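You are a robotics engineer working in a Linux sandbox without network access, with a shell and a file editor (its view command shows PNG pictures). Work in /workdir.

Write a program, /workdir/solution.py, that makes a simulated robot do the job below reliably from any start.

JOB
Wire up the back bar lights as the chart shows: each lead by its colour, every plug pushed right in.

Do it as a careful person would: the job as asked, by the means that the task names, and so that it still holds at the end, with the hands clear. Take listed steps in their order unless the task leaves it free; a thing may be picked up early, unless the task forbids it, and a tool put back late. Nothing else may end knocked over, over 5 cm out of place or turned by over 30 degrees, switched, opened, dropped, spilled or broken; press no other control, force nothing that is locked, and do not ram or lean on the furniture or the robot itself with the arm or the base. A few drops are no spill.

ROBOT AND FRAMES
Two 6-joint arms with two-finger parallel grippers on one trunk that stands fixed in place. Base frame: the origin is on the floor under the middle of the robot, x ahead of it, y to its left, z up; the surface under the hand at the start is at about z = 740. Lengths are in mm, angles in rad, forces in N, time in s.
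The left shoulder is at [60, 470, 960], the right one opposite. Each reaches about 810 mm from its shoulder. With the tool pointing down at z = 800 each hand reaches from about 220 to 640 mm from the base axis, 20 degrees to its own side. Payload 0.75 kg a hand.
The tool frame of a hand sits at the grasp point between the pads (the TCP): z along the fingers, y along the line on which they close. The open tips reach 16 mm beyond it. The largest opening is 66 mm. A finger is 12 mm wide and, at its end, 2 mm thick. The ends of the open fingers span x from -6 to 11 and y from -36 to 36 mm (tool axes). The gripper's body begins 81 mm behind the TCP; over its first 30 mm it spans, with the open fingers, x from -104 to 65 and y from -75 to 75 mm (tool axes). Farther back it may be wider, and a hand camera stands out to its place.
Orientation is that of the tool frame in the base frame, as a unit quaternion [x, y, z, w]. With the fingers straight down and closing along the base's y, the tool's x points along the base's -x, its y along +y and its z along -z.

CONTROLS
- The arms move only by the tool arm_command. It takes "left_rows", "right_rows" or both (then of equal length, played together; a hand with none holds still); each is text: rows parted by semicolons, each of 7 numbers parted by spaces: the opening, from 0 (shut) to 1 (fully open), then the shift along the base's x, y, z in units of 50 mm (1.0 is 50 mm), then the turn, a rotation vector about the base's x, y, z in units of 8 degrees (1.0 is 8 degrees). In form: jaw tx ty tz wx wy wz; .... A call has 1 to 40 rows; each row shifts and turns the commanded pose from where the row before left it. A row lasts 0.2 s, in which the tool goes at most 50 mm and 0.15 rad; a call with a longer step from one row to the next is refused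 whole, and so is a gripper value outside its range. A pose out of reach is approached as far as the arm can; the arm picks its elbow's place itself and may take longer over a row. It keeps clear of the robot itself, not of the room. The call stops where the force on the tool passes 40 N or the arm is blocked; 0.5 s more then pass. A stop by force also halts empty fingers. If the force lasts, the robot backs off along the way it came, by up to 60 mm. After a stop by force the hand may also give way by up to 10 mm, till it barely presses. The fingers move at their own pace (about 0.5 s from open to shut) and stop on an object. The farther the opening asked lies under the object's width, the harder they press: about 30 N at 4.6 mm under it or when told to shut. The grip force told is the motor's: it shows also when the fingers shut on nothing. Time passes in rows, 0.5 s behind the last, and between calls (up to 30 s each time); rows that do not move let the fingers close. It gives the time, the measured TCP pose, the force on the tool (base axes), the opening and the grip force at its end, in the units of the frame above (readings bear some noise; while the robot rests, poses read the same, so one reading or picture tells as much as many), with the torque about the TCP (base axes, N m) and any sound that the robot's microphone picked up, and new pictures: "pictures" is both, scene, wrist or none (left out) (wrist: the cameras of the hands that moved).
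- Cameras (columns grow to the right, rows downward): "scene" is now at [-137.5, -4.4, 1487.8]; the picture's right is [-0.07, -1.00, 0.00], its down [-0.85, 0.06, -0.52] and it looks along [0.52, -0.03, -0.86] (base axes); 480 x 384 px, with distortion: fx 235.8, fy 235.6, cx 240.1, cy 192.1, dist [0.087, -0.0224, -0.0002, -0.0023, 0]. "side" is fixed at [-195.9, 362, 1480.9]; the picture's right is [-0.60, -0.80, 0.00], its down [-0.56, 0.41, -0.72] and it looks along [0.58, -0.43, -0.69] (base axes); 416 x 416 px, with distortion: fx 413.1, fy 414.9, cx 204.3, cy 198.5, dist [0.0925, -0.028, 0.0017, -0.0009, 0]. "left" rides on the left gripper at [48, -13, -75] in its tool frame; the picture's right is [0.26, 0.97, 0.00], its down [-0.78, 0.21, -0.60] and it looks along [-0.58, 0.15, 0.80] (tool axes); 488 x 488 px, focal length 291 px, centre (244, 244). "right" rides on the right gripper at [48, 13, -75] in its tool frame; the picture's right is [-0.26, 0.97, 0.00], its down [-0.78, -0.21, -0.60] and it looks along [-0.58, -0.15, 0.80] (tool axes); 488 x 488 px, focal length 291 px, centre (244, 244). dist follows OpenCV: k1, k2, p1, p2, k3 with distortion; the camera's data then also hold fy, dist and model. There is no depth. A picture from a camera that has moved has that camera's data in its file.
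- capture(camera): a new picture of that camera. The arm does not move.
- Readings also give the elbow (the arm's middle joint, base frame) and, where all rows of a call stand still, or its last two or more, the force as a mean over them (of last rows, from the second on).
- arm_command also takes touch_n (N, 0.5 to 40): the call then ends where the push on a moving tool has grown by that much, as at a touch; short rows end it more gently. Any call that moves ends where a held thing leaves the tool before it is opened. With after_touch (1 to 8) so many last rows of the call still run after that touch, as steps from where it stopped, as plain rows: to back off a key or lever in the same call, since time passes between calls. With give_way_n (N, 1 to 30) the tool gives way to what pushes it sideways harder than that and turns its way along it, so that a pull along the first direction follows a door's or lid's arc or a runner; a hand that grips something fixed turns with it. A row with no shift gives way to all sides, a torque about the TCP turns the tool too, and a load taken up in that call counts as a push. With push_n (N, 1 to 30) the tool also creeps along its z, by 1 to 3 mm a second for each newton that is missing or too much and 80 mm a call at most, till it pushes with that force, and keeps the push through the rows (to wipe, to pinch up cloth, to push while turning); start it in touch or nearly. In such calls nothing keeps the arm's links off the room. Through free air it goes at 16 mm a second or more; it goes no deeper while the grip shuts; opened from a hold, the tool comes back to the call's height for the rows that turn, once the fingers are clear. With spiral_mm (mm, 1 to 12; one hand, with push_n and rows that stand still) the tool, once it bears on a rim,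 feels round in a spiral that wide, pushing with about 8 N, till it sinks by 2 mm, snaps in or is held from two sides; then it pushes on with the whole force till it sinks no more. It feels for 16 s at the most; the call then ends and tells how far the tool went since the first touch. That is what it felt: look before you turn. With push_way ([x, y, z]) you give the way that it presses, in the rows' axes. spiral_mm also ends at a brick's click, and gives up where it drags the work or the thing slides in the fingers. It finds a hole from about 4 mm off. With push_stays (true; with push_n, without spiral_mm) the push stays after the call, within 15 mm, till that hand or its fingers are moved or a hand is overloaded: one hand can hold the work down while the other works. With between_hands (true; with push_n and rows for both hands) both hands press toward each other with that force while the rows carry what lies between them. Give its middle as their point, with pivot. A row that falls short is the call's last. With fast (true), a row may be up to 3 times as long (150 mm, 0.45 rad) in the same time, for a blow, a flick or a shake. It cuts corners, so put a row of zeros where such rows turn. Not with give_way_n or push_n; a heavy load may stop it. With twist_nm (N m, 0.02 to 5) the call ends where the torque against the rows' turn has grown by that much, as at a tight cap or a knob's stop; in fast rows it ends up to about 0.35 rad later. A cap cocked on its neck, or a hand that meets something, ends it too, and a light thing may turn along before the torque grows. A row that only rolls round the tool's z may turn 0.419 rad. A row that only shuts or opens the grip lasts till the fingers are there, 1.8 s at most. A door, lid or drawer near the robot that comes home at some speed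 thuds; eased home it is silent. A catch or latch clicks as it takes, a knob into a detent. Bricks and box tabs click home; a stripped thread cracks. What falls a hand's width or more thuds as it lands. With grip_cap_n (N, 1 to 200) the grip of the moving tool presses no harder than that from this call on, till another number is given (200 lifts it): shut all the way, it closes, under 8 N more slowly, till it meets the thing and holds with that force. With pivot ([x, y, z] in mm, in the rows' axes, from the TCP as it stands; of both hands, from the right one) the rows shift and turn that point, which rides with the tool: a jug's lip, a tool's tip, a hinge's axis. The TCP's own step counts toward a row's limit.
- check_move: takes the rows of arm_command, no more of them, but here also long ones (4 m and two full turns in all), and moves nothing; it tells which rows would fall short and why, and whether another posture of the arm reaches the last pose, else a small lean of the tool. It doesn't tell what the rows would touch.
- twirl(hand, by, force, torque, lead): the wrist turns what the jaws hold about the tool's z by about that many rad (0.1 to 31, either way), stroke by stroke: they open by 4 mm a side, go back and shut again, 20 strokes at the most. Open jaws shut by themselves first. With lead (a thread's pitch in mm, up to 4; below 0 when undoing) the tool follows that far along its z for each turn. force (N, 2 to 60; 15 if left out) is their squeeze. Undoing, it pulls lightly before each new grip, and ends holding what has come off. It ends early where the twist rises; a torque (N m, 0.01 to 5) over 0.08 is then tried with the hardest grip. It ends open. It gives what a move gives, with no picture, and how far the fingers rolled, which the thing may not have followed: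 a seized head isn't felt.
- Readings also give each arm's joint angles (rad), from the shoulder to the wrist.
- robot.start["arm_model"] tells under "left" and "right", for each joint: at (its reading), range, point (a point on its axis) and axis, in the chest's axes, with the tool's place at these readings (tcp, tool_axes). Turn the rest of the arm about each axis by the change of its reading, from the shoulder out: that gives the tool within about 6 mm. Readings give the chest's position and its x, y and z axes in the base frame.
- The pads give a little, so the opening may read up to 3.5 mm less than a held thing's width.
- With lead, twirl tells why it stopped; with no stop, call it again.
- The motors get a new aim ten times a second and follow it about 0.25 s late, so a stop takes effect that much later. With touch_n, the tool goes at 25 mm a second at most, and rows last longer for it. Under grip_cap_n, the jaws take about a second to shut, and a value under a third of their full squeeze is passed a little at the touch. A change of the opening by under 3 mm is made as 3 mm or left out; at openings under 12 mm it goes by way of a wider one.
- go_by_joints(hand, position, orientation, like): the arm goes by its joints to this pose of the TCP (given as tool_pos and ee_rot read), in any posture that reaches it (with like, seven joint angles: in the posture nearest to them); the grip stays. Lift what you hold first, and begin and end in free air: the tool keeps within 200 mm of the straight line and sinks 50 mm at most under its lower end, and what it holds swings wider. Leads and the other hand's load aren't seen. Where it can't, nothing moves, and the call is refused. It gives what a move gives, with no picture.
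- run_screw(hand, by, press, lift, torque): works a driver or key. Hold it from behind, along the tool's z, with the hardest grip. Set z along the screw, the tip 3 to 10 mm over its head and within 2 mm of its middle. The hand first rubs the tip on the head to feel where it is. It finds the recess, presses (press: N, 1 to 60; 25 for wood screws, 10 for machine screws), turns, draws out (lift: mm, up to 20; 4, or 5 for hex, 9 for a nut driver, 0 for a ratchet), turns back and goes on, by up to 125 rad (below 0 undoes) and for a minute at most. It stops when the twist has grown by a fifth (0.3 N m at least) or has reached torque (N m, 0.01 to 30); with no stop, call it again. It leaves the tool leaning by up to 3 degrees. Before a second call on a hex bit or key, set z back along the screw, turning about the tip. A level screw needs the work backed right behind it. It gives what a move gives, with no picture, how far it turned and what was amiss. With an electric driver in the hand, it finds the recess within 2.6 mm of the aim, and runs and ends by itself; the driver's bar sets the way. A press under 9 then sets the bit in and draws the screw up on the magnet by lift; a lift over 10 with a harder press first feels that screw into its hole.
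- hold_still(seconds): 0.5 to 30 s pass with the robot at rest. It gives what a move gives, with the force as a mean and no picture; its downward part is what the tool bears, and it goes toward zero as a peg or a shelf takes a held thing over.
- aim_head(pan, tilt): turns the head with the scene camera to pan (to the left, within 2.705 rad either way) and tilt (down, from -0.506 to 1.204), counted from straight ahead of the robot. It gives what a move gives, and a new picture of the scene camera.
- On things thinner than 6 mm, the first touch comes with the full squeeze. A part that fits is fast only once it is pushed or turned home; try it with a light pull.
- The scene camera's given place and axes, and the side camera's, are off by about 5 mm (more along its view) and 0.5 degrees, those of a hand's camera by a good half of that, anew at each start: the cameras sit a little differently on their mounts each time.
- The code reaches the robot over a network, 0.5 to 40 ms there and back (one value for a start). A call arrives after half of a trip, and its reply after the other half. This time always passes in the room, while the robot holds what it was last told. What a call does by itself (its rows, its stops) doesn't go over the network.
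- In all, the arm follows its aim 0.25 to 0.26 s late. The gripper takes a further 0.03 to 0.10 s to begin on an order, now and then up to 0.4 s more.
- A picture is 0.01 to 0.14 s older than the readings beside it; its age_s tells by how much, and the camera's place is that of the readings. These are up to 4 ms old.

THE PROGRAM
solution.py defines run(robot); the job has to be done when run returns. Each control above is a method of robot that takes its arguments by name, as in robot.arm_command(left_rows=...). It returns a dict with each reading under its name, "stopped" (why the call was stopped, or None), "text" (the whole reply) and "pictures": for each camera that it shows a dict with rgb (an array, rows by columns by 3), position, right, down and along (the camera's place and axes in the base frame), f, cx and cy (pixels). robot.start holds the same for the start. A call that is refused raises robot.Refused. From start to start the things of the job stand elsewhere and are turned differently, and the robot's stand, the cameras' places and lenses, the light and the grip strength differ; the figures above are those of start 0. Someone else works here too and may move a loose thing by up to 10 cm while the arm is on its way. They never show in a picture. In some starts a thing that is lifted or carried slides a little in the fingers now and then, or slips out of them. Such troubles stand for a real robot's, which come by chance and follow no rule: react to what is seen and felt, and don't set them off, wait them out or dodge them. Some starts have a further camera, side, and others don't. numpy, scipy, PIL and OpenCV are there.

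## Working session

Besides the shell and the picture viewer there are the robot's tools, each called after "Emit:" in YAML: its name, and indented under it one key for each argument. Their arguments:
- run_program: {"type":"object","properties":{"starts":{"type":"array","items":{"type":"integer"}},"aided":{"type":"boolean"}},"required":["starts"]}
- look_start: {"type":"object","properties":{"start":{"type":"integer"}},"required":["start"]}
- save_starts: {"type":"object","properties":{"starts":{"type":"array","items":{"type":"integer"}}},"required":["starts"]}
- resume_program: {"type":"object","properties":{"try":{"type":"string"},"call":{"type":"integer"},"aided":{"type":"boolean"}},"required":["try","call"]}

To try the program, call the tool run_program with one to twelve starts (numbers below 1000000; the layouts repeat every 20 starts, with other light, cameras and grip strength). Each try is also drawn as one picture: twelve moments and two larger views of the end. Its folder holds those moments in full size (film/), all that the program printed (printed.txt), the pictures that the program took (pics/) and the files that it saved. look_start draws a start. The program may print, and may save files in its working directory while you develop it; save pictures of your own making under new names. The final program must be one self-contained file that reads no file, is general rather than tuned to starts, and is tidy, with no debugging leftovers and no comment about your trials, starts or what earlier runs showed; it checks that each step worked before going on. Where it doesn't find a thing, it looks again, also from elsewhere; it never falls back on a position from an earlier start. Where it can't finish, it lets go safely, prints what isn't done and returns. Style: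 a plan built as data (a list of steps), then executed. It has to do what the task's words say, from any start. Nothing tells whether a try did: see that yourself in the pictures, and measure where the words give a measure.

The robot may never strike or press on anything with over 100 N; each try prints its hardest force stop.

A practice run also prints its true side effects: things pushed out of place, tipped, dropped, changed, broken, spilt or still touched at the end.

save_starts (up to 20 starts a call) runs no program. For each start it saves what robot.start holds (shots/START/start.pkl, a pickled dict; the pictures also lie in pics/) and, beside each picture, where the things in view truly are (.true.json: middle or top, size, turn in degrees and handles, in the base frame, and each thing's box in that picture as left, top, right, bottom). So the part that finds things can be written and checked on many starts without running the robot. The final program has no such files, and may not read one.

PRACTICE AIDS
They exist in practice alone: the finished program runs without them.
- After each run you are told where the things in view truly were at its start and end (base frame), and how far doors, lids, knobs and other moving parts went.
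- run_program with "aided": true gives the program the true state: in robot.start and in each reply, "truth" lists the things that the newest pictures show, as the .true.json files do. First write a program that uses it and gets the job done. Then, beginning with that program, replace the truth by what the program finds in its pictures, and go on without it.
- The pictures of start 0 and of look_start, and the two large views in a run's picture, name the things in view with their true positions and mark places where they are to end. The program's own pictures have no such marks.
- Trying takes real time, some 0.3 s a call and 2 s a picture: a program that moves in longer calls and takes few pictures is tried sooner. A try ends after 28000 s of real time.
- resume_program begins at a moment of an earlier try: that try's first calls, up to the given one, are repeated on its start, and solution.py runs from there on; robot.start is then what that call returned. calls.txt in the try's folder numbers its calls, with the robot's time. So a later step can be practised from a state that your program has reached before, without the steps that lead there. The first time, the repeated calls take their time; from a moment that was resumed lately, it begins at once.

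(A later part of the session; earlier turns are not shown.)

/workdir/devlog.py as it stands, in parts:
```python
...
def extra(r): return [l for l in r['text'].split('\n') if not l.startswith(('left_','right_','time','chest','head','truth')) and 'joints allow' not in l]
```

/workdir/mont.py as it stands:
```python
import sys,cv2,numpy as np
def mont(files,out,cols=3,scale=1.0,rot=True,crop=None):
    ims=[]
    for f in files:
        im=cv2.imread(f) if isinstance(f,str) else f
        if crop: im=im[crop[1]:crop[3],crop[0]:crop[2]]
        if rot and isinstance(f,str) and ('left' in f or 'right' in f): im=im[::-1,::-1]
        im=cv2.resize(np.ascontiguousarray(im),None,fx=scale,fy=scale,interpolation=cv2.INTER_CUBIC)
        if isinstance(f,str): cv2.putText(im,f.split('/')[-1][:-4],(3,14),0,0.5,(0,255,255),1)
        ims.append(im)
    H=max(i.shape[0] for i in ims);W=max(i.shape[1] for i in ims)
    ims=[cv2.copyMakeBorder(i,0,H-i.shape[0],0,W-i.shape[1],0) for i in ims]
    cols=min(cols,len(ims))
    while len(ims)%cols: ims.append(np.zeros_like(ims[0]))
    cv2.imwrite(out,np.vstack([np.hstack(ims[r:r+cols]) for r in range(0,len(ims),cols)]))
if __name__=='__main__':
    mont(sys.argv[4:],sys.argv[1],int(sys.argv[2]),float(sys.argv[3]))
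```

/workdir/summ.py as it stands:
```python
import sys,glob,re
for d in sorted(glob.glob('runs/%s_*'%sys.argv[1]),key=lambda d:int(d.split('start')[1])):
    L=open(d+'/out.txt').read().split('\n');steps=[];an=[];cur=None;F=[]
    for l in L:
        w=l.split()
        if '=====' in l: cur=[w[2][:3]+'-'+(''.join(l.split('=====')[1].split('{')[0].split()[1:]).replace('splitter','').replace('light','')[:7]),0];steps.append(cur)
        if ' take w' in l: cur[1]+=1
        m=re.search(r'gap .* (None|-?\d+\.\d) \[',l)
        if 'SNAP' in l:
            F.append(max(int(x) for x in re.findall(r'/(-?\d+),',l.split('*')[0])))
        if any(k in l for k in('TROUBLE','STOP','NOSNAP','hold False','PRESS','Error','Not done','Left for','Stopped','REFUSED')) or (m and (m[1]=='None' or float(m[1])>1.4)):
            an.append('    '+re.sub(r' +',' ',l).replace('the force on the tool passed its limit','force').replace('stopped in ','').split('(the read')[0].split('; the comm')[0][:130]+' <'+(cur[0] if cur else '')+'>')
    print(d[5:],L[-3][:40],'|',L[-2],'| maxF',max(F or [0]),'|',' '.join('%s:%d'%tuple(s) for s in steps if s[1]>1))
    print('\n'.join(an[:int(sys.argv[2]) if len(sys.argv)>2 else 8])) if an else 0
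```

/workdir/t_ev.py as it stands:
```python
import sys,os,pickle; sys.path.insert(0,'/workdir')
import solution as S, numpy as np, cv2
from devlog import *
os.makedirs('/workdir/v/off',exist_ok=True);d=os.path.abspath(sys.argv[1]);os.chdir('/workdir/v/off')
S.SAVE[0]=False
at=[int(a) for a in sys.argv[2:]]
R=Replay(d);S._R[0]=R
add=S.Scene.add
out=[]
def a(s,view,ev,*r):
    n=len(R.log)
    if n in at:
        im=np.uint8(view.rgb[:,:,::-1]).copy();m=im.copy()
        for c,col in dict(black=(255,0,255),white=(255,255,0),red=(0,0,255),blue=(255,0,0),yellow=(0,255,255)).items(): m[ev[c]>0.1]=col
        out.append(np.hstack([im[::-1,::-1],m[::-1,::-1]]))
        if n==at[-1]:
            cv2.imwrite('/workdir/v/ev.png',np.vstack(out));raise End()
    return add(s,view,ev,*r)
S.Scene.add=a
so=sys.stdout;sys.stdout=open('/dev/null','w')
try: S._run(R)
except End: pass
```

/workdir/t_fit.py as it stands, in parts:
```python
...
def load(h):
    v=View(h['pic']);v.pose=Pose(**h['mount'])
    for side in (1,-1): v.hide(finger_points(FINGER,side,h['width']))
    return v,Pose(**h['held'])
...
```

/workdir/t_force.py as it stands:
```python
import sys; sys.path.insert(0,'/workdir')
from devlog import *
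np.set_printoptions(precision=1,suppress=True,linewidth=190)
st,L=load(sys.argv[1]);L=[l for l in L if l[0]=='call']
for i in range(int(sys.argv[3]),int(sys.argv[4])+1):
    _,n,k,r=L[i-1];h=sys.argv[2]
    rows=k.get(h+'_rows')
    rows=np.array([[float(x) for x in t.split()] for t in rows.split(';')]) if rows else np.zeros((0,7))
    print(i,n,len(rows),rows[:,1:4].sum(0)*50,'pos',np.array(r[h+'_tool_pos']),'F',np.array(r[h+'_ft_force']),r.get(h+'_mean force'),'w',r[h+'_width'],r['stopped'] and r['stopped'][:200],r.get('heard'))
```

```bash
cd /workdir; cp -r src src_012; python summ.py 012
```

```text
012_start0 Every plug is right in. | 376 END real 1145 cpu 50 | maxF 27 | yel-shelf:4 blu-till:2 blu-B:2
    195 STOP row 4 (right hand): the held thing left the tool <blu-B>
    195 TROUBLE in take : a move was cut short: row 4 (right hand): the held thing left the tool <blu-B>
    206 hold False [ 0. 0.2 -1.9] pitch -2.9 0.17 [ 69 78 -49] w 11.0 tip [-1.8 0.9] roll 0 <blu-B>
012_start1 Every plug is right in. | 311 END real 882 cpu 41 | maxF 29 | yel-C:2
    123 hold False [-0.5 -0. -1.8] pitch -2.3 0.28 [ 73 75 -44] w 11.4 tip [-1. 1.7] roll 0 <yel-C>
012_start2 Every plug is right in. | 308 END real 848 cpu 40 | maxF 31 | 
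    191 STOP row 2 (left hand): the arm was blocked <red-A>
    218 gap splitter IN 1.6 [-1.6 -0.2 1.1] 0.48 [ 51 91 -43] 6 <whi-IN>
012_start4 Every plug is right in. | 344 END real 1064 cpu 46 | maxF 31 | yel-shelf:2 blu-till:2 blu-B:2
     48 hold False [-0.7 0. -1.6] pitch 2.3 0.21 [ 65 80 -46] w 11.5 tip [-1. -0.4] roll 0 <yel-shelf>
    135 NOSNAP -2.6/7,-4 -1.6/8,-5 -0.3/7,-4 0.3/5,-2 1.4/10,-4 3.1/13,-5 4.1/12,-3 4.2/19,-6 5.1/23,-7 5.7/26,-7 6.3/29,-7 9.4/27,-4  <blu-till>
    136 STOP row 10 (right hand): the held thing left the tool <blu-till>
    136 TROUBLE in attempt : a move was cut short: row 10 (right hand): the held thing left the tool <blu-till>
    139 gap till light 4.5 [-4.5 -0.2 0.3] 0.27 [ 60 81 -52] 2 <blu-till>
    140 gap till light 3.9 [-3.9 -1. -0.4] 0.23 [ 62 73 -55] 2 <blu-till>
    140 PRESS HOME 3.9000000000000226 <blu-till>
012_start5 Every plug is right in. | 345 END real 1048 cpu 51 | maxF 30 | red-A:2
    171 STOP row 2 (right hand): force at 40 N  <blu-B>
    183 hold False [2.7 0. 0. ] pitch -0.9 0.32 [ 67 75 -35] w 11.3 tip [-3.3 -0.6] roll 16 <red-A>
012_start6 Every plug is right in. | 341 END real 971 cpu 45 | maxF 31 | 
    308 NOSNAP -4.1/7,3 -2.6/6,3 -1.7/6,3 -0.2/7,2 1.2/6,3 3.6/6,2 4.2/12,4 6.0/14,4 6.3/12,2 7.2/16,3 8.0/21,4 8.8/28,6 9.4/28,4 11.8 <bla-powerpa>
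012_start7 Every plug is right in. | 327 END real 943 cpu 45 | maxF 27 | red-menu:2
     78 hold False [ 0.9 0. -0.2] pitch -0.0 0.28 [ 57 59 -29] w 11.8 tip [-6.4 -0.8] roll -8 <red-menu>
012_start8 Every plug is right in. | 376 END real 1156 cpu 54 | maxF 21 | whi-aside:2 red-menu:2 blu-till:2 yel-C:2 blu-B:2
    124 hold False [ 1.2 -0. -0.7] pitch -0.0 0.25 [ 64 64 -47] w 11.6 tip [-5. -0.5] roll -16 <blu-till>
    163 hold False [ 1. -0.2 0.1] pitch -1.7 0.25 [ 73 73 -38] w 11.2 tip [-2.1 -0.1] roll 0 <yel-C>
012_start9 Every plug is right in. | 417 END real 1191 cpu 64 | maxF 31 | whi-aside:3 red-menu:2 blu-till:2
     30 TROUBLE in close_in : the black plug isn't to be had where it was seen <bla-aside>
    111 STOP row 1 (left hand): force at 44 N  <whi-aside>
    264 STOP row 2 (right hand): force at 40 N  <blu-B>
012_start10 Every plug is right in. | 339 END real 1047 cpu 47 | maxF 34 | yel-shelf:2 blu-B:2
    158 STOP row 2 (left hand): force at 40 N  <yel-C>
    192 STOP row 2 (left hand): force at 40 N  <blu-B>
012_start11 Every plug is right in. | 302 END real 837 cpu 39 | maxF 27 | 
012_start12 Every plug is right in. | 344 END real 1008 cpu 51 | maxF 38 | blu-till:2
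    157 STOP row 2 (right hand): force at 40 N  <yel-C>
    210 STOP row 2 (right hand): force at 40 N  <red-A>
```

View /workdir/runs/012_start10/film.png

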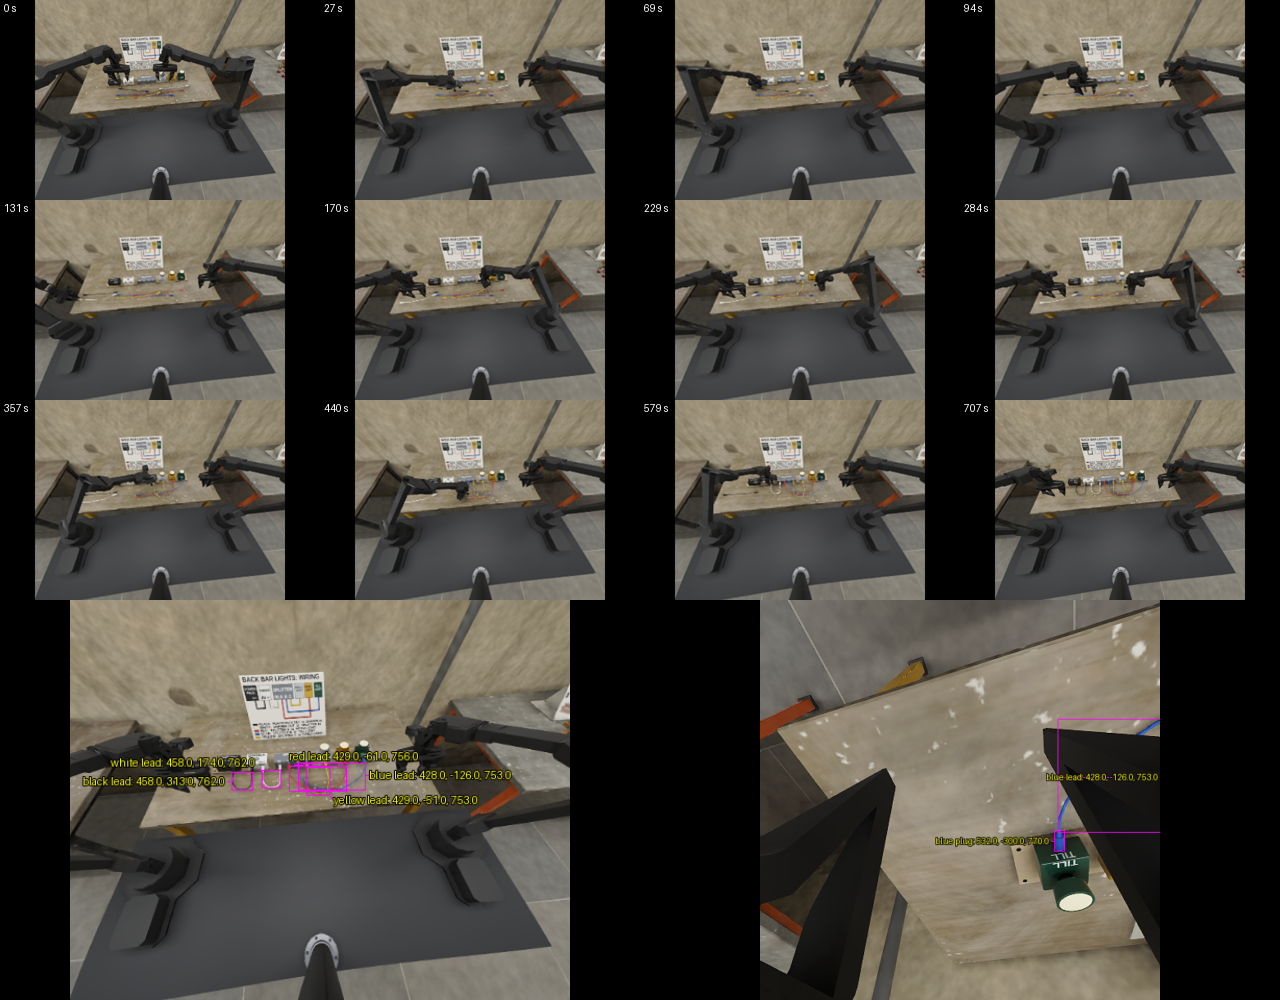

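```bash
cd /workdir && f(){ awk -v a=$2 -v b=$3 '$1>=a && $1<=b' runs/012_start$1/out.txt | grep -v "choose\|find" | cut -c1-210; echo; }; f 4 119 156; f 6 290 330; f 12 140 159; f 12 195 212; f 10 144 160; f 10 178 194;  f 5 158 173; f 9 250 266
```

```text
120 push from [-3.2  0.1 -0.3] [-7.5 -4.8  1.4]
135     NOSNAP -2.6/7,-4 -1.6/8,-5 -0.3/7,-4 0.3/5,-2 1.4/10,-4 3.1/13,-5 4.1/12,-3 4.2/19,-6 5.1/23,-7 5.7/26,-7 6.3/29,-7 9.4/27,-4 11.8/31,-7 15.7/30,-5 15.8/1,-1
136 STOP stopped in row 10 (right hand): the held thing left the tool; the commanded pose is now the measured one
136 TROUBLE in attempt : a move was cut short: stopped in row 10 (right hand): the held thing left the tool; the commanded pose is now 
139 gap till light 4.5 [-4.5 -0.2  0.3] 0.27 [ 60  81 -52] 2
140 gap till light 3.9 [-3.9 -1.  -0.4] 0.23 [ 62  73 -55] 2
140 PRESS HOME 3.9000000000000226
144 push from [ 6.1  0.  -0. ] [-2.7 -0.6  4.5]
154     SNAP 6.2/11,-5 6.5/11,-1 6.6/21,-5 6.6/26,-5 6.9/28,-4 8.3/30,-4 11.5/28,-2 14.4/31,-4* 14.8/38,-4 14.6/-3,3
156 gap till light 0.3 [-0.3 -0.2 -0.2] 0.30 [ 56  78 -48] 2
156 ===== yellow splitter C {('l', 20): 0.5, ('r', 20): 0.5, ('r', 25): 0.7}

290 hold True [ 2.7 -0.  -1.5] pitch -0.9 0.34 [ 72  67 -40] w 11.6 tip [-4.2 -3.5] roll 8
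292 push from [-4.7  0.5 -0.2] [-6.5  2.7  1.7]
308     NOSNAP -4.1/7,3 -2.6/6,3 -1.7/6,3 -0.2/7,2 1.2/6,3 3.6/6,2 4.2/12,4 6.0/14,4 6.3/12,2 7.2/16,3 8.0/21,4 8.8/28,6 9.4/28,4 11.8/31,4 15.1/31,5 14.8/-2,-3
310 hold True [ 5.3 -0.  -1.8] pitch 4.6 0.22 [ 65  67 -31] w 11.6 tip [-9.3 -2.5] roll 16
312 push from [-4.  -1.1 -0.2] [-6.9  2.8  2.3]
326     SNAP -3.2/6,4 -1.9/6,4 -1.1/6,4 0.6/5,4 2.4/6,3 3.7/10,6 5.3/8,-0 6.1/11,2 7.0/17,5 7.5/19,4 8.4/25,5 12.2/25,4* 12.6/27,5 12.2/1,-0
328 gap power pack OUT -1.5 [ 1.5 -0.  -0.3] 0.31 [ 33  61 -43] 2
330 gap till light -1.0 [ 1.   0.5 -0.5] 0.26 [ 40  68 -40] 2

141 take w 11.5 N 33.2 miss [-0.1 -0.6 -0.7]
142 hold True [ 2.1 -0.2 -0.6] pitch -0.0 0.24 [ 75  83 -36] w 11.5 tip [-3.4 -4. ] roll 0
144 push from [-4.3  0.3 -0.1] [-8.2 -8.7  2.4]
157 STOP stopped in row 2 (right hand): the force on the tool passed its limit at 40 N (the readings are from after the
157     SNAP -3.6/8,-8 -1.9/8,-8 -1.3/8,-9 0.0/7,-9 1.5/10,-9 3.3/14,-10 3.9/17,-11 4.7/18,-9 5.8/23,-12 6.3/26,-13 8.6/25,-9 11.1/32,-14* 11.1/-0,0
159 gap splitter C -0.2 [0.2 0.  0.1] 0.27 [ 47  94 -39] 6
159 ===== blue splitter B {('r', 20): 0.1, ('r', 25): 0.2, ('r', 30): 0.5}

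195 take w 11.5 N 32.5 miss [-0.3  0.6 -0.3]
196 hold True [ 1.5 -0.  -0.2] pitch -0.0 0.29 [ 71  72 -31] w 11.5 tip [-2.8 -4. ] roll 8
198 push from [-4.2  0.2  0.3] [ -8.1 -12.    1.8]
210 STOP stopped in row 2 (right hand): the force on the tool passed its limit at 40 N (the readings are from after the
210     SNAP -2.3/8,-11 -1.2/8,-12 -0.8/8,-11 0.0/8,-10 1.8/11,-14 2.5/13,-14 3.6/15,-14 4.4/16,-15 5.6/23,-16 6.1/28,-20 8.6/27,-15* 10.4/1,-4
212 gap splitter A 0.0 [-0.   0.2  0. ] 0.31 [ 40  88 -37] 5
212 ===== black aside {}

146 push from [-4.8 -0.1  0.6] [-9.1 10.9  2.9]
158 STOP stopped in row 2 (left hand): the force on the tool passed its limit at 40 N (the readings are from after the 
158     SNAP -3.2/10,12 -1.5/9,12 -0.9/10,11 0.6/10,12 1.9/9,7 3.5/14,12 4.8/17,13 5.9/14,8 6.6/23,17 8.7/26,18 12.1/29,16* 12.1/1,0
160 gap splitter C -0.1 [0.1 0.2 0.2] 0.26 [ 34  85 -35] 4
160 ===== blue splitter B {('l', 30): 1.5, ('l', 20): 1.5, ('l', 35): 1.5}

180 push from [-3.2 -0.8 -0.3] [-10.2   9.6   2.4]
192 STOP stopped in row 2 (left hand): the force on the tool passed its limit at 40 N (the readings are from after the 
192     SNAP -2.4/10,9 -1.5/10,10 -0.2/10,9 1.0/10,9 2.4/14,9 3.1/10,6 4.3/18,15 5.3/18,10 6.3/25,13 7.3/31,18 11.2/34,15* 11.2/-4,-4
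194 gap splitter B -0.2 [ 0.2 -0.   0. ] 0.31 [ 46  80 -40] 3
194 ===== red splitter A {('l', 25): 0.4, ('l', 20): 0.5, ('l', 30): 0.5}

159 push from [-3.6 -0.2 -0.1] [ -9.8 -10.5   2.2]
171 STOP stopped in row 2 (right hand): the force on the tool passed its limit at 40 N (the readings are from after the
171     SNAP -2.8/10,-11 -2.2/9,-10 -0.5/10,-10 0.8/10,-12 2.5/10,-9 3.8/14,-12 5.3/20,-15 6.3/24,-16 6.7/25,-13 7.0/29,-14 10.2/29,-12* 11.1/3,-3
173 gap splitter B -1.0 [ 1.  -0.2  0. ] 0.29 [ 40  84 -38] 8
173 ===== red splitter A {('r', 30): 2.3, ('r', 25): 2.3, ('r', 35): 2.4}

253 push from [-3.4  0.5  0.1] [ -8.4 -10.3   3.6]
264 STOP stopped in row 2 (right hand): the force on the tool passed its limit at 40 N (the readings are from after the
264     SNAP -2.0/9,-11 -1.6/7,-10 0.6/8,-9 1.8/7,-7 3.1/12,-11 4.7/18,-14 5.9/22,-16 7.3/25,-16 8.7/22,-8 11.0/29,-17* 11.7/-3,6
266 gap splitter B -0.1 [ 0.1 -0.5  0. ] 0.20 [ 26  72 -32] 7
266 ===== red splitter A {('l', 20): 1.8, ('l', 30): 1.9, ('l', 35): 1.9}
```

```bash
cd /workdir && cat > t_chart.py <<'EOF'
import sys,glob,json,pickle; sys.path.insert(0,'/workdir')
import sol as S, numpy as np, cv2
from mont import mont
ims=[]
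for k in range(20):
    st=pickle.load(open(f'shots/{k}/start.pkl','rb'))
    best=None
    for f in glob.glob(f'shots/{k}/**/*.true.json',recursive=True):
        t=json.load(open(f));t=t if isinstance(t,list) else t.get('things',t)
        for th in t:
            if 'chart' in str(th.get('name')): best=th
    print(k,best and (best.get('middle'),best.get('size')),end='; ')
EOF
python t_chart.py | cut -c1-1500; ls shots/0 shots/0/*/ | head -30
```

```text
0 (None, [420.0, 193.0, 265.0]); 1 None; 2 (None, [420.0, 193.0, 265.0]); 3 (None, [420.0, 193.0, 265.0]); 4 None; 5 None; 6 None; 7 None; 8 None; 9 None; 10 None; 11 (None, [420.0, 193.0, 265.0]); 12 None; 13 None; 14 (None, [420.0, 193.0, 265.0]); 15 None; 16 None; 17 None; 18 (None, [420.0, 193.0, 265.0]); 19 None; 
shots/0:
pics
start.pkl

shots/0/pics/:
000_left.json
000_left.png
000_left.true.json
000_right.json
000_right.png
000_right.true.json
000_scene.json
000_scene.png
000_scene.true.json
000_side.json
000_side.png
000_side.true.json
```

```bash
cd /workdir && cat > t_under.py <<'EOF'
import glob,re,sys,collections,numpy as np
D=collections.defaultdict(list)
for d in sorted(sum([glob.glob('runs/%s_*'%a) for a in sys.argv[1:]],[])):
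    g=None
    for l in open(d+'/out.txt'):
        m=re.search(r'close_in.* pitch (-?\d+) roll (-?\d+)',l)
        if m: g=(int(m[1]),abs(int(m[2])))
        m=re.search(r'hold (True|False).* tip \[ *(\S+) +(\S+) *\]',l)
        if m and g: D[g].append(float(m[3]));g=None
for k in sorted(D): print(k,len(D[k]),'mean %.1f sd %.1f'%(np.mean(D[k]),np.std(D[k])),np.sort(D[k])[-4:])
EOF
python t_under.py 011 012
python - <<'EOF'
import cv2,numpy as np,sys
sys.path.insert(0,'/workdir')
from mont import mont
import pickle, sol as S
ims=[]
for k in range(20):
    st=pickle.load(open(f'/workdir/shots/{k}/start.pkl','rb'))
    im=np.asarray(st['pictures']['scene']['rgb'])[:,:,::-1]
    ims.append(cv2.resize(im[0:90,150:330],None,fx=1.4,fy=1.4,interpolation=cv2.INTER_CUBIC))
mont(ims,'/workdir/v/p.png',5)
EOF
ls runs/012_start10/film | head -3
```

```text
(10, 0) 8 mean -4.8 sd 0.6 [-4.9 -4.2 -4.  -4. ]
(10, 10) 14 mean -2.6 sd 0.9 [-1.9 -1.7 -1.5 -0.4]
(15, 0) 12 mean -4.3 sd 0.5 [-4.2 -4.  -3.5 -3.4]
(15, 10) 1 mean -2.7 sd 0.0 [-2.7]
(20, 0) 77 mean -3.8 sd 0.6 [-2.8 -2.7 -2.7 -1.7]
(20, 10) 16 mean -2.3 sd 0.9 [-2.3 -2.1 -1.2  0.9]
(25, 0) 6 mean -3.5 sd 0.5 [-3.6 -3.1 -3.  -2.9]
(25, 10) 1 mean -0.5 sd 0.0 [-0.5]
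(30, 0) 3 mean -3.1 sd 0.1 [-3.2 -3.1 -3. ]
(30, 10) 8 mean -0.7 sd 1.0 [-1.2 -0.6 -0.1  1.7]
(35, 0) 1 mean -2.4 sd 0.0 [-2.4]
(35, 10) 1 mean -0.8 sd 0.0 [-0.8]
00_0s.png
01_27s.png
02_69s.png
```

View /workdir/v/p.png

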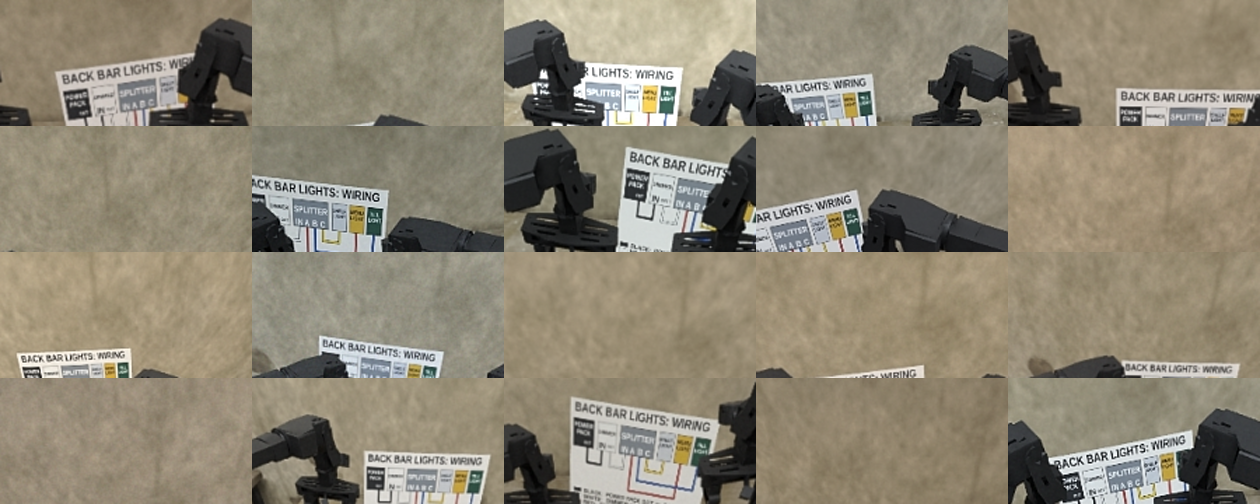

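```bash
cd /workdir && f(){ awk -v a=$2 -v b=$3 '$1>=a && $1<=b' runs/012_start$1/out.txt | grep -v "push from\|SNAP" | cut -c1-150; echo; }; f 9 9 125; f 0 40 95; f 0 185 210; cd runs/012_start9; ls *survey* | head -8 | tr '\n' ' '
```

```text
  9 board [539.9  -2.3 740. ] {'left': 8, 'right': 8}
  9 ===== black aside {}
 27 find 12 ['(510,412,87°)0.58/0.58', '(495,141,-92°)0.43/0.88']
 27 choose 0s left behind 3 pitch 0 roll 10 rev relay clutter 0.00 cost 6.4 plug (510,412,87°)
 30 TROUBLE in close_in : the black plug isn't to be had where it was seen
 43 find 12 ['(511,412,87°)0.48/0.68', '(496,141,-92°)0.38/0.83']
 43 choose 0s left behind 3 pitch 0 roll -10 relay clutter 0.00 cost 6.4 plug (511,412,87°)
 47 close_in 1s left behind 3 pitch 0 roll -10 relay clutter 0.00 cost 6.4 plug (512,413,88°) [0.77]
 50 take w 11.5 N 31.1 miss [ 0.9 -6.5  4.2]
 50 rest at 0s (469,586,90°)
 58 find 4 ['(464,584,90°)0.68/0.68', '(479,312,-84°)0.23/0.68']
 58 ===== white aside {}
 62 find 4 ['(496,-108,78°)0.74/0.74']
 62 choose 0s right behind 3 pitch 0 roll 10 rev relay clutter 0.00 cost 6.4 plug (496,-108,78°)
 65 close_in 0s right behind 3 pitch 0 roll 10 rev relay clutter 0.00 cost 6.4 plug (497,-106,78°) [0.88]
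 68 take w 11.5 N 31.7 miss [ 0.8 -1.3  0.6]
 68 rest at 0s (373,35,90°)
 92 find 12 ['(431,-229,-68°)0.47/0.92', '(371,34,92°)0.33/0.33']
 92 choose 0s right behind -9 pitch 0 roll 0 relay clutter 0.00 cost 8.4 plug (431,-229,-68°)
 94 close_in 1s right behind -5 pitch 0 roll 0 relay clutter 0.00 cost 7.6 plug (431,-228,-66°) [0.97]
 97 take w 11.5 N 31.4 miss [-1.8  1.1  0.1]
 97 rest at 0s (361,23,70°)
103 find 1 ['(346,47,44°)0.90/0.90', '(411,-24,43°)0.48/0.93']
103 choose 0s left behind -9 pitch 0 roll 0 relay clutter 0.06 cost 11.2 plug (346,47,44°)
105 close_in 1s left behind -9 pitch 0 roll 0 relay clutter 0.03 cost 10.6 plug (345,47,44°) [0.94]
108 take w 11.8 N 30.9 miss [-0.1  1.7 -1.1]
108 rest at 0s (373,587,90°)
111 STOP stopped in row 1 (left hand): the force on the tool passed its limit at 44 N (the readings are from after the 
113 find 1 ['(368,586,81°)0.83/0.83']
113 ===== yellow shelf light {('r', 20): 0.0, ('r', 15): 0.2, ('r', 25): 0.2}
115 find 1 ['(330,-160,-90°)0.92/0.92']
115 choose 0s right behind 3 pitch 20 roll 0 FIT clutter 0.00 cost 0.0 plug (330,-160,-90°)
117 close_in 0s right behind 3 pitch 20 roll 0 FIT clutter 0.00 cost 0.0 plug (332,-158,-89°) [0.95]
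120 take w 11.5 N 30.7 miss [ 1.3  0.5 -0.3]
121 hold True [ 2.4 -0.2 -1.1] pitch -0.0 0.21 [ 76  87 -44] w 11.5 tip [-2.4 -3.5] roll 0

 42 close_in 1s right behind 3 pitch 0 roll 0 relay clutter 0.20 cost 11.4 plug (285,-121,-100°) [0.97]
 45 take w 11.8 N 30.2 miss [-1.3  1.2  1.8]
 45 rest at 0s (323,-33,-90°)
 50 find 1 ['(315,-31,-96°)0.91/0.91']
 50 choose 0s left behind 3 pitch 0 roll 0 relay clutter 0.13 cost 10.4 plug (315,-31,-96°)
 53 close_in 1s left behind 3 pitch 0 roll 0 relay clutter 0.11 cost 10.0 plug (316,-33,-94°) [0.98]
 56 take w 11.8 N 30.1 miss [-0.5  1.  -0. ]
 56 rest at 0s (263,-45,-90°)
 62 find 1 ['(260,-45,-92°)0.92/0.92']
 62 choose 0s left behind 3 pitch 0 roll 0 relay clutter 0.26 cost 12.1 plug (260,-45,-92°)
 65 close_in 1s left behind 3 pitch 0 roll 0 relay clutter 0.23 cost 11.8 plug (261,-46,-92°) [0.97]
 68 take w 11.8 N 29.7 miss [-0.6  1.  -0.4]
 68 rest at 0s (323,-21,-90°)
 74 find 1 ['(314,-23,-84°)0.96/0.96']
 74 choose 0s right behind 3 pitch 15 roll 0 FIT clutter 0.19 cost 5.5 plug (314,-23,-84°)
 76 close_in 1s right behind 3 pitch 15 roll 0 FIT clutter 0.00 cost 0.2 plug (316,-24,-86°) [0.98]
 79 take w 11.8 N 30.5 miss [-0.7  0.3  2.5]
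 80 hold True [ 0.6 -0.2 -0.4] pitch -0.9 0.28 [ 78  89 -43] w 11.8 tip [-3.1 -3.4] roll 0

187 gap splitter C 0.0 [-0.   0.2  0.2] 0.26 [ 30  88 -35] 6
187 ===== blue splitter B {('r', 20): 0.5, ('r', 25): 0.5, ('r', 30): 0.6}
189 find 1 ['(236,72,92°)0.89/0.89']
189 choose 0s right behind 3 pitch 20 roll 10 FIT clutter 0.00 cost 0.9 plug (236,72,92°)
192 close_in 1s right behind 3 pitch 20 roll 10 FIT clutter 0.00 cost 0.9 plug (237,72,92°) [0.9]
195 STOP stopped in row 4 (right hand): the held thing left the tool; the commanded pose is now the measured one
195 TROUBLE in take : a move was cut short: stopped in row 4 (right hand): the held thing left the tool; the commanded pose is now t
199 find 1 ['(234,71,93°)0.88/0.88']
199 choose 0s right behind 3 pitch 20 roll 10 FIT clutter 0.00 cost 0.9 plug (234,71,93°)
202 close_in 1s right behind 3 pitch 20 roll 10 FIT clutter 0.00 cost 0.9 plug (235,72,93°) [0.91]
205 take w 11.0 N 30.1 miss [ 0.3 -0.7  5.1]
206 hold False [ 0.   0.2 -1.9] pitch -2.9 0.17 [ 69  78 -49] w 11.0 tip [-1.8  0.9] roll 0
206 rest at 0s (300,76,90°)

027_survey.jpg 043_survey.jpg 058_survey.jpg 062_survey.jpg 092_survey.jpg 103_survey.jpg 113_survey.jpg 115_survey.jpg 
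```

```bash
cd /workdir && python mont.py v/m.png 1 1 runs/012_start9/027_survey.jpg runs/012_start9/092_survey.jpg runs/012_start0/050_survey.jpg runs/012_start0/062_survey.jpg; python mont.py v/p.png 2 .6 runs/012_start9/047_hover.jpg runs/012_start0/053_hover.jpg runs/012_start0/065_hover.jpg runs/012_start0/202_hover.jpg; python t_force.py runs/012_start9 left 108 112 | cut -c1-200;  python t_force.py runs/012_start9 left 47 50| cut -c1-200; python t_force.py runs/012_start0 right 202 205| cut -c1-200
```

```text
108 arm_command 5 [ 0.8  0.4 40.1] pos [352.5  62.7 776.9] F [ 3.8 -5.6 -6.9] None w 11.8 None None
109 arm_command 28 [ 20.6 538.8  -7.5] pos [379.1 591.9 789. ] F [1.1 0.7 3.5] None w 11.8 None None
110 arm_command 9 [ -5.8   8.9 -33.8] pos [368.4 600.2 756.8] F [-8.5 -4.  17. ] None w 11.5 None None
111 arm_command 4 [0. 0. 0.] pos [365.7 600.5 757. ] F [-2.4 -1.8  7.9] [-10.12, -4.7, 18.31] w 22.3 stopped in row 1 (left hand): the force on the tool passed its limit at 44 N (the readings are from
112 arm_command 5 [-0.7  2.9 65.5] pos [362.4 601.6 816. ] F [-0.1  0.  -5.9] None w 23.0 None None
47 arm_command 9 [ 3.4 -0.3  2. ] pos [506.1 414.2 783.1] F [-6.8  1.   4.4] None w 22.3 None None
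48 arm_command 9 [  4.4  -2.3 -28.6] pos [510.7 414.2 757.9] F [-12.1   2.1  10. ] None w 23.0 None None
49 arm_command 6 [ 4.2 -0.5  5.6] pos [516.8 412.4 760.2] F [-2.8  0.9  1.7] [-3.16, 0.44, 2.33] w 11.5 None None
50 arm_command 5 [-6.5  1.7 39.7] pos [511.4 413.6 791.6] F [ 9.1 -0.6 -6.4] None w 11.5 None None
202 arm_command 9 [ -6.4   2.7 -26.4] pos [237.4  69.1 782.9] F [1.2 1.6 2.9] None w 22.0 None None
203 arm_command 9 [ -4.9  -0.7 -29.5] pos [233.7  67.9 760.2] F [1.1 0.9 4. ] None w 22.0 None None
204 arm_command 6 [0. 0. 0.] pos [233.5  68.6 759.9] F [1.6 2.5 4.7] [1.04, 1.78, 3.85] w 11.0 None None
205 arm_command 5 [ 7.7  0.5 39.4] pos [234.   62.4 778.3] F [ 0.7  0.  -7.3] None w 11.0 None None
```

View /workdir/v/m.png

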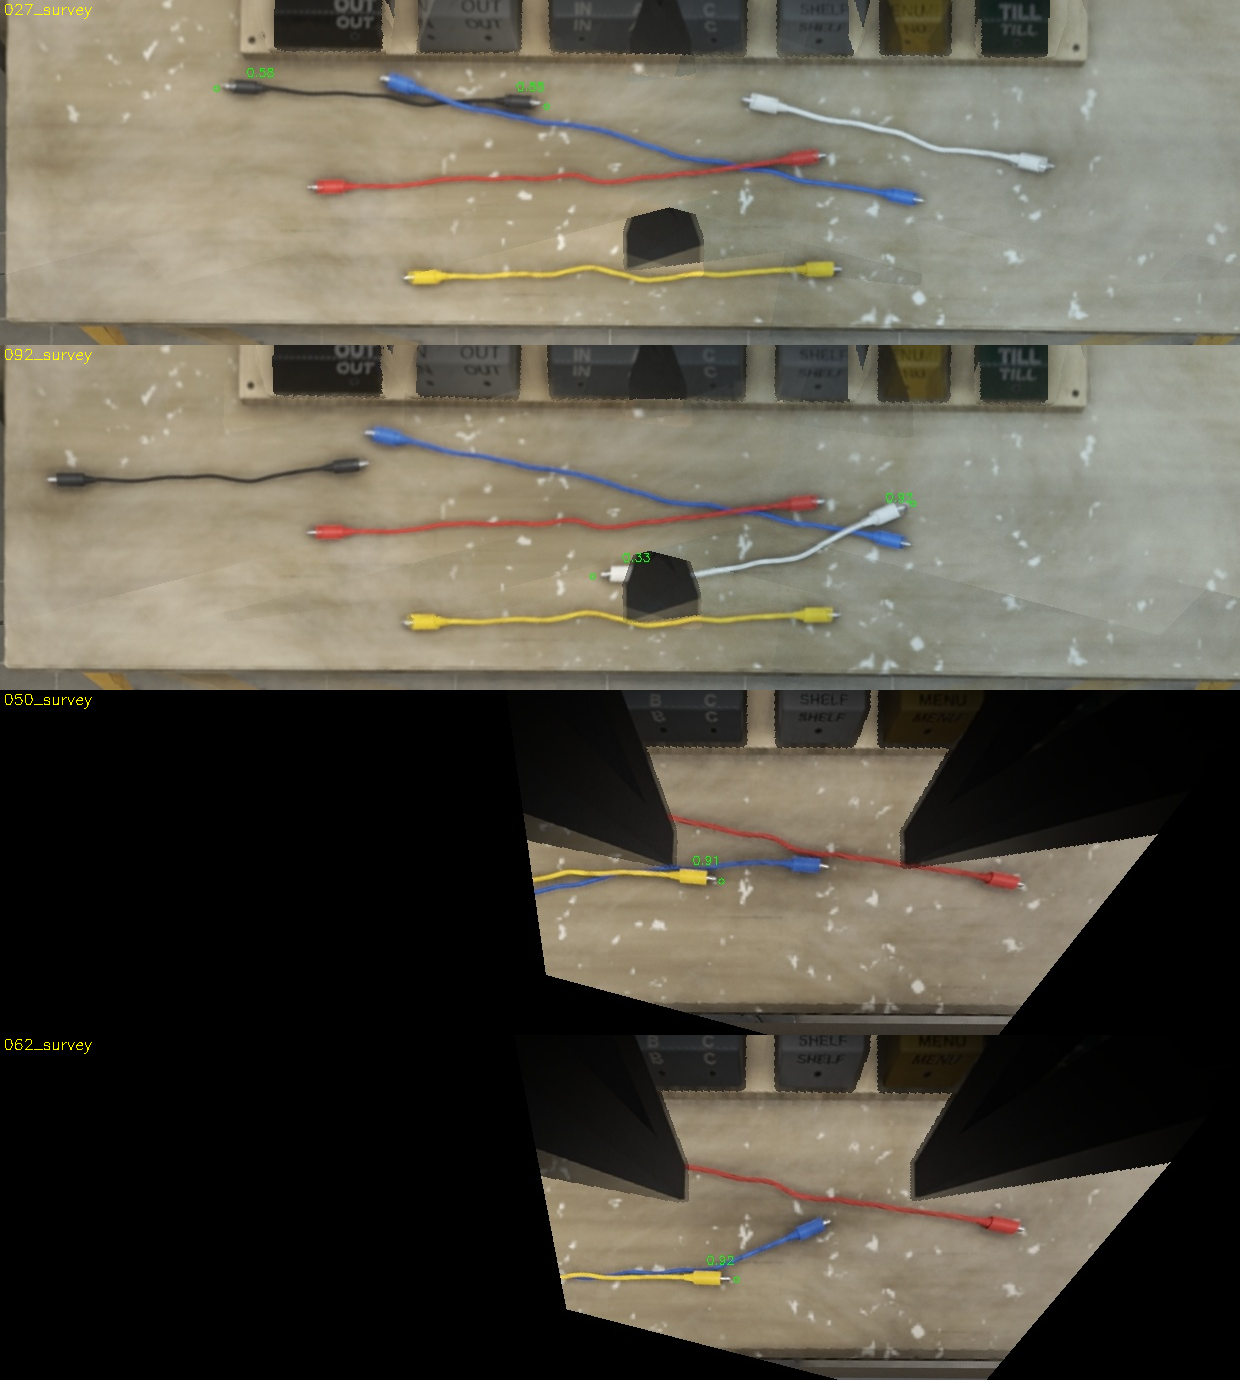

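View /workdir/v/p.png

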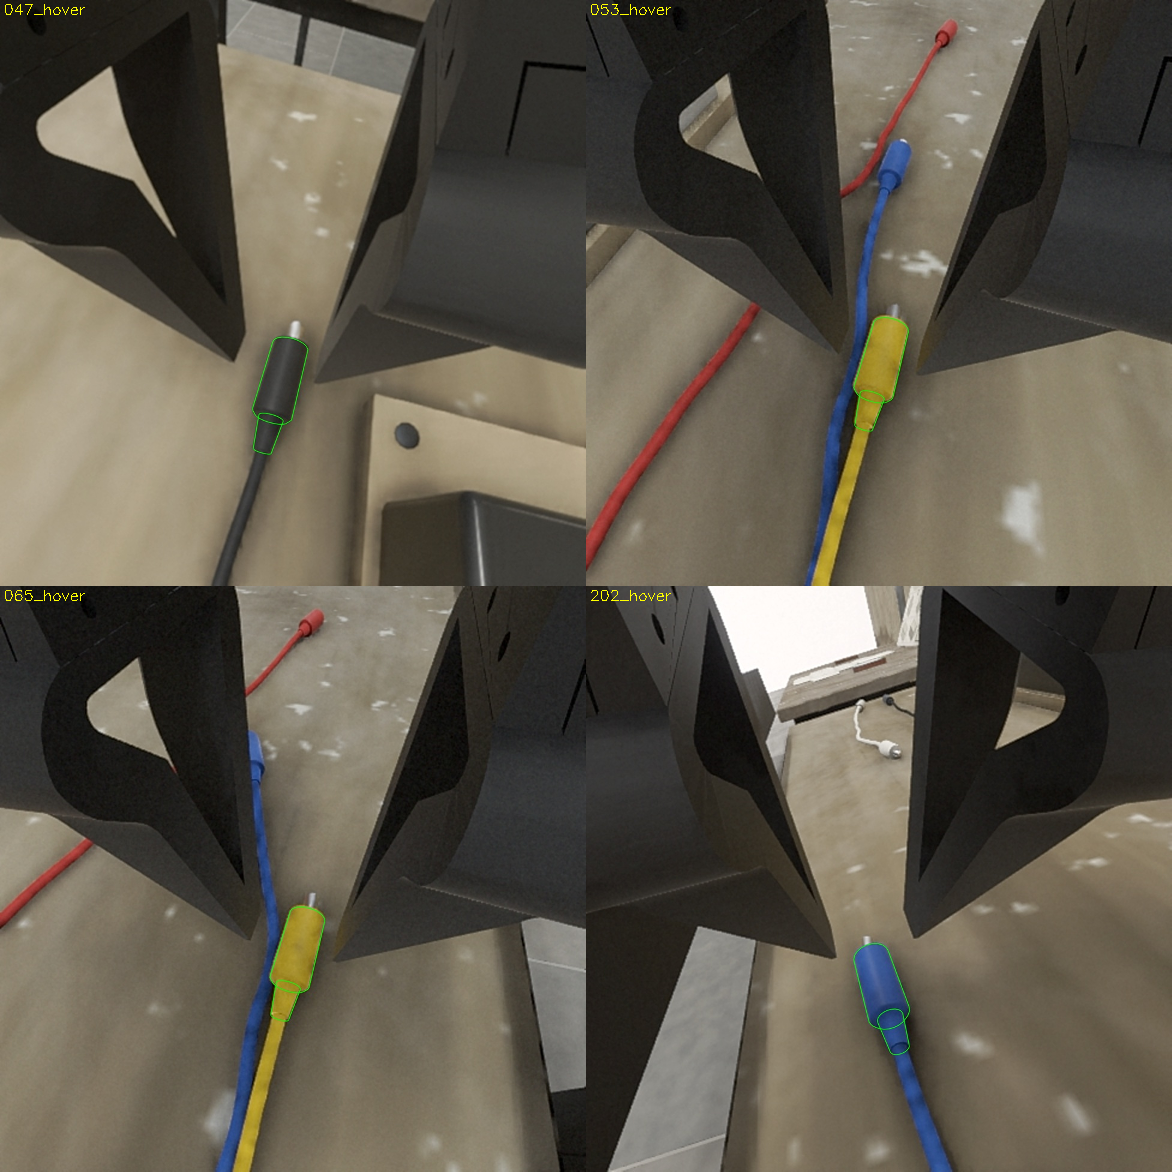

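```bash
cd /workdir && cat > t_txt.py <<'EOF'
import sys,glob,re,collections; sys.path.insert(0,'/workdir')
from devlog import *
C=collections.Counter();E={}
for d in sorted(glob.glob('runs/%s_*'%sys.argv[1])):
    st,L=load(d);L=[l for l in L if l[0]=='call']
    for i,l in enumerate(L):
        if isinstance(l[3],dict):
            for t in extra(l[3]):
                k=re.sub(r'-?[\d.]+','#',t)[:150];C[k]+=1;E.setdefault(k,[]).append((d[9:],i+1))
for k,c in C.most_common(25): print(c,k,E[k][:6] if c<60 else '')
EOF
python t_txt.py 012 | cut -c1-330; python - <<'EOF'
import sys; sys.path.insert(0,'/workdir')
from devlog import *
st,L=load('/workdir/runs/012_start0');L=[l for l in L if l[0]=='call']
print(L[202][3]['text'][-900:])
EOF
python t_ev.py runs/012_start9 29 30 2>&1 | tail -3
```

```text
852 stops so far: #, the hardest at # N 
120 heard: snap 
118 stops so far: # 
4 right hand out of reach, approached as far as the arm can: row # (row #: the arm would meet the robot's body; short by # mm and # rad) [('start0', 193), ('start0', 203), ('start1', 120), ('start4', 45)]
4 stopped in row # (right hand): the force on the tool passed its limit at # N (the readings are from after the stop); the commanded pose is now the mea [('start12', 157), ('start12', 210), ('start5', 171), ('start9', 264)]
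3 stopped in row # (left hand): the force on the tool passed its limit at # N (the readings are from after the stop); the commanded pose is now the meas [('start10', 158), ('start10', 192), ('start9', 111)]
2 stopped in row # (right hand): the held thing left the tool; the commanded pose is now the measured one [('start0', 195), ('start4', 136)]
1 stopped in row # (left hand): the arm was blocked; the commanded pose is now the measured one [('start2', 191)]
 [291.7, 381.5, 943.1]
left_ee_rot: [-0.011, 1.0, 0.005, -0.01]
left_ft_force: [3.3, -2.0, 0.5]
left_moment: [0.04, 0.15, -0.01]
left_width: 65.7
left_finger_force: 0.2
left_joint angles: [0.368, -0.265, 0.0, 2.257, -0.003, 1.175, 0.389]
left_elbow: [39.8, 477.8, 1264.8]
right_tool_pos: [233.7, 67.9, 760.2]
right_ee_rot: [0.732, -0.658, -0.163, -0.063]
right_ft_force: [1.1, 0.9, 4.0]
right_moment: [-0.21, 0.06, 0.15]
right_width: 22.0
right_finger_force: 0.1
right_joint angles: [1.166, 0.862, 0.0, 1.279, 0.374, 0.806, -0.747]
right_elbow: [165.0, -225.0, 1109.9]
right hand out of reach, approached as far as the arm can: row 6 (row 6: the arm would meet the robot's body; short by 4.0 mm and 0.0 rad)
right joints allow a turn about the tool's z of: [2.443, 0.0]
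chest position: [0.0, -0.0, 960.0]
chest axes: [[1.0, 0.0, 0.0], [0.0, 1.0, 0.0], [0.0, 0.0, 1.0]]
head pan, tilt: [-0.065, 1.028]
```

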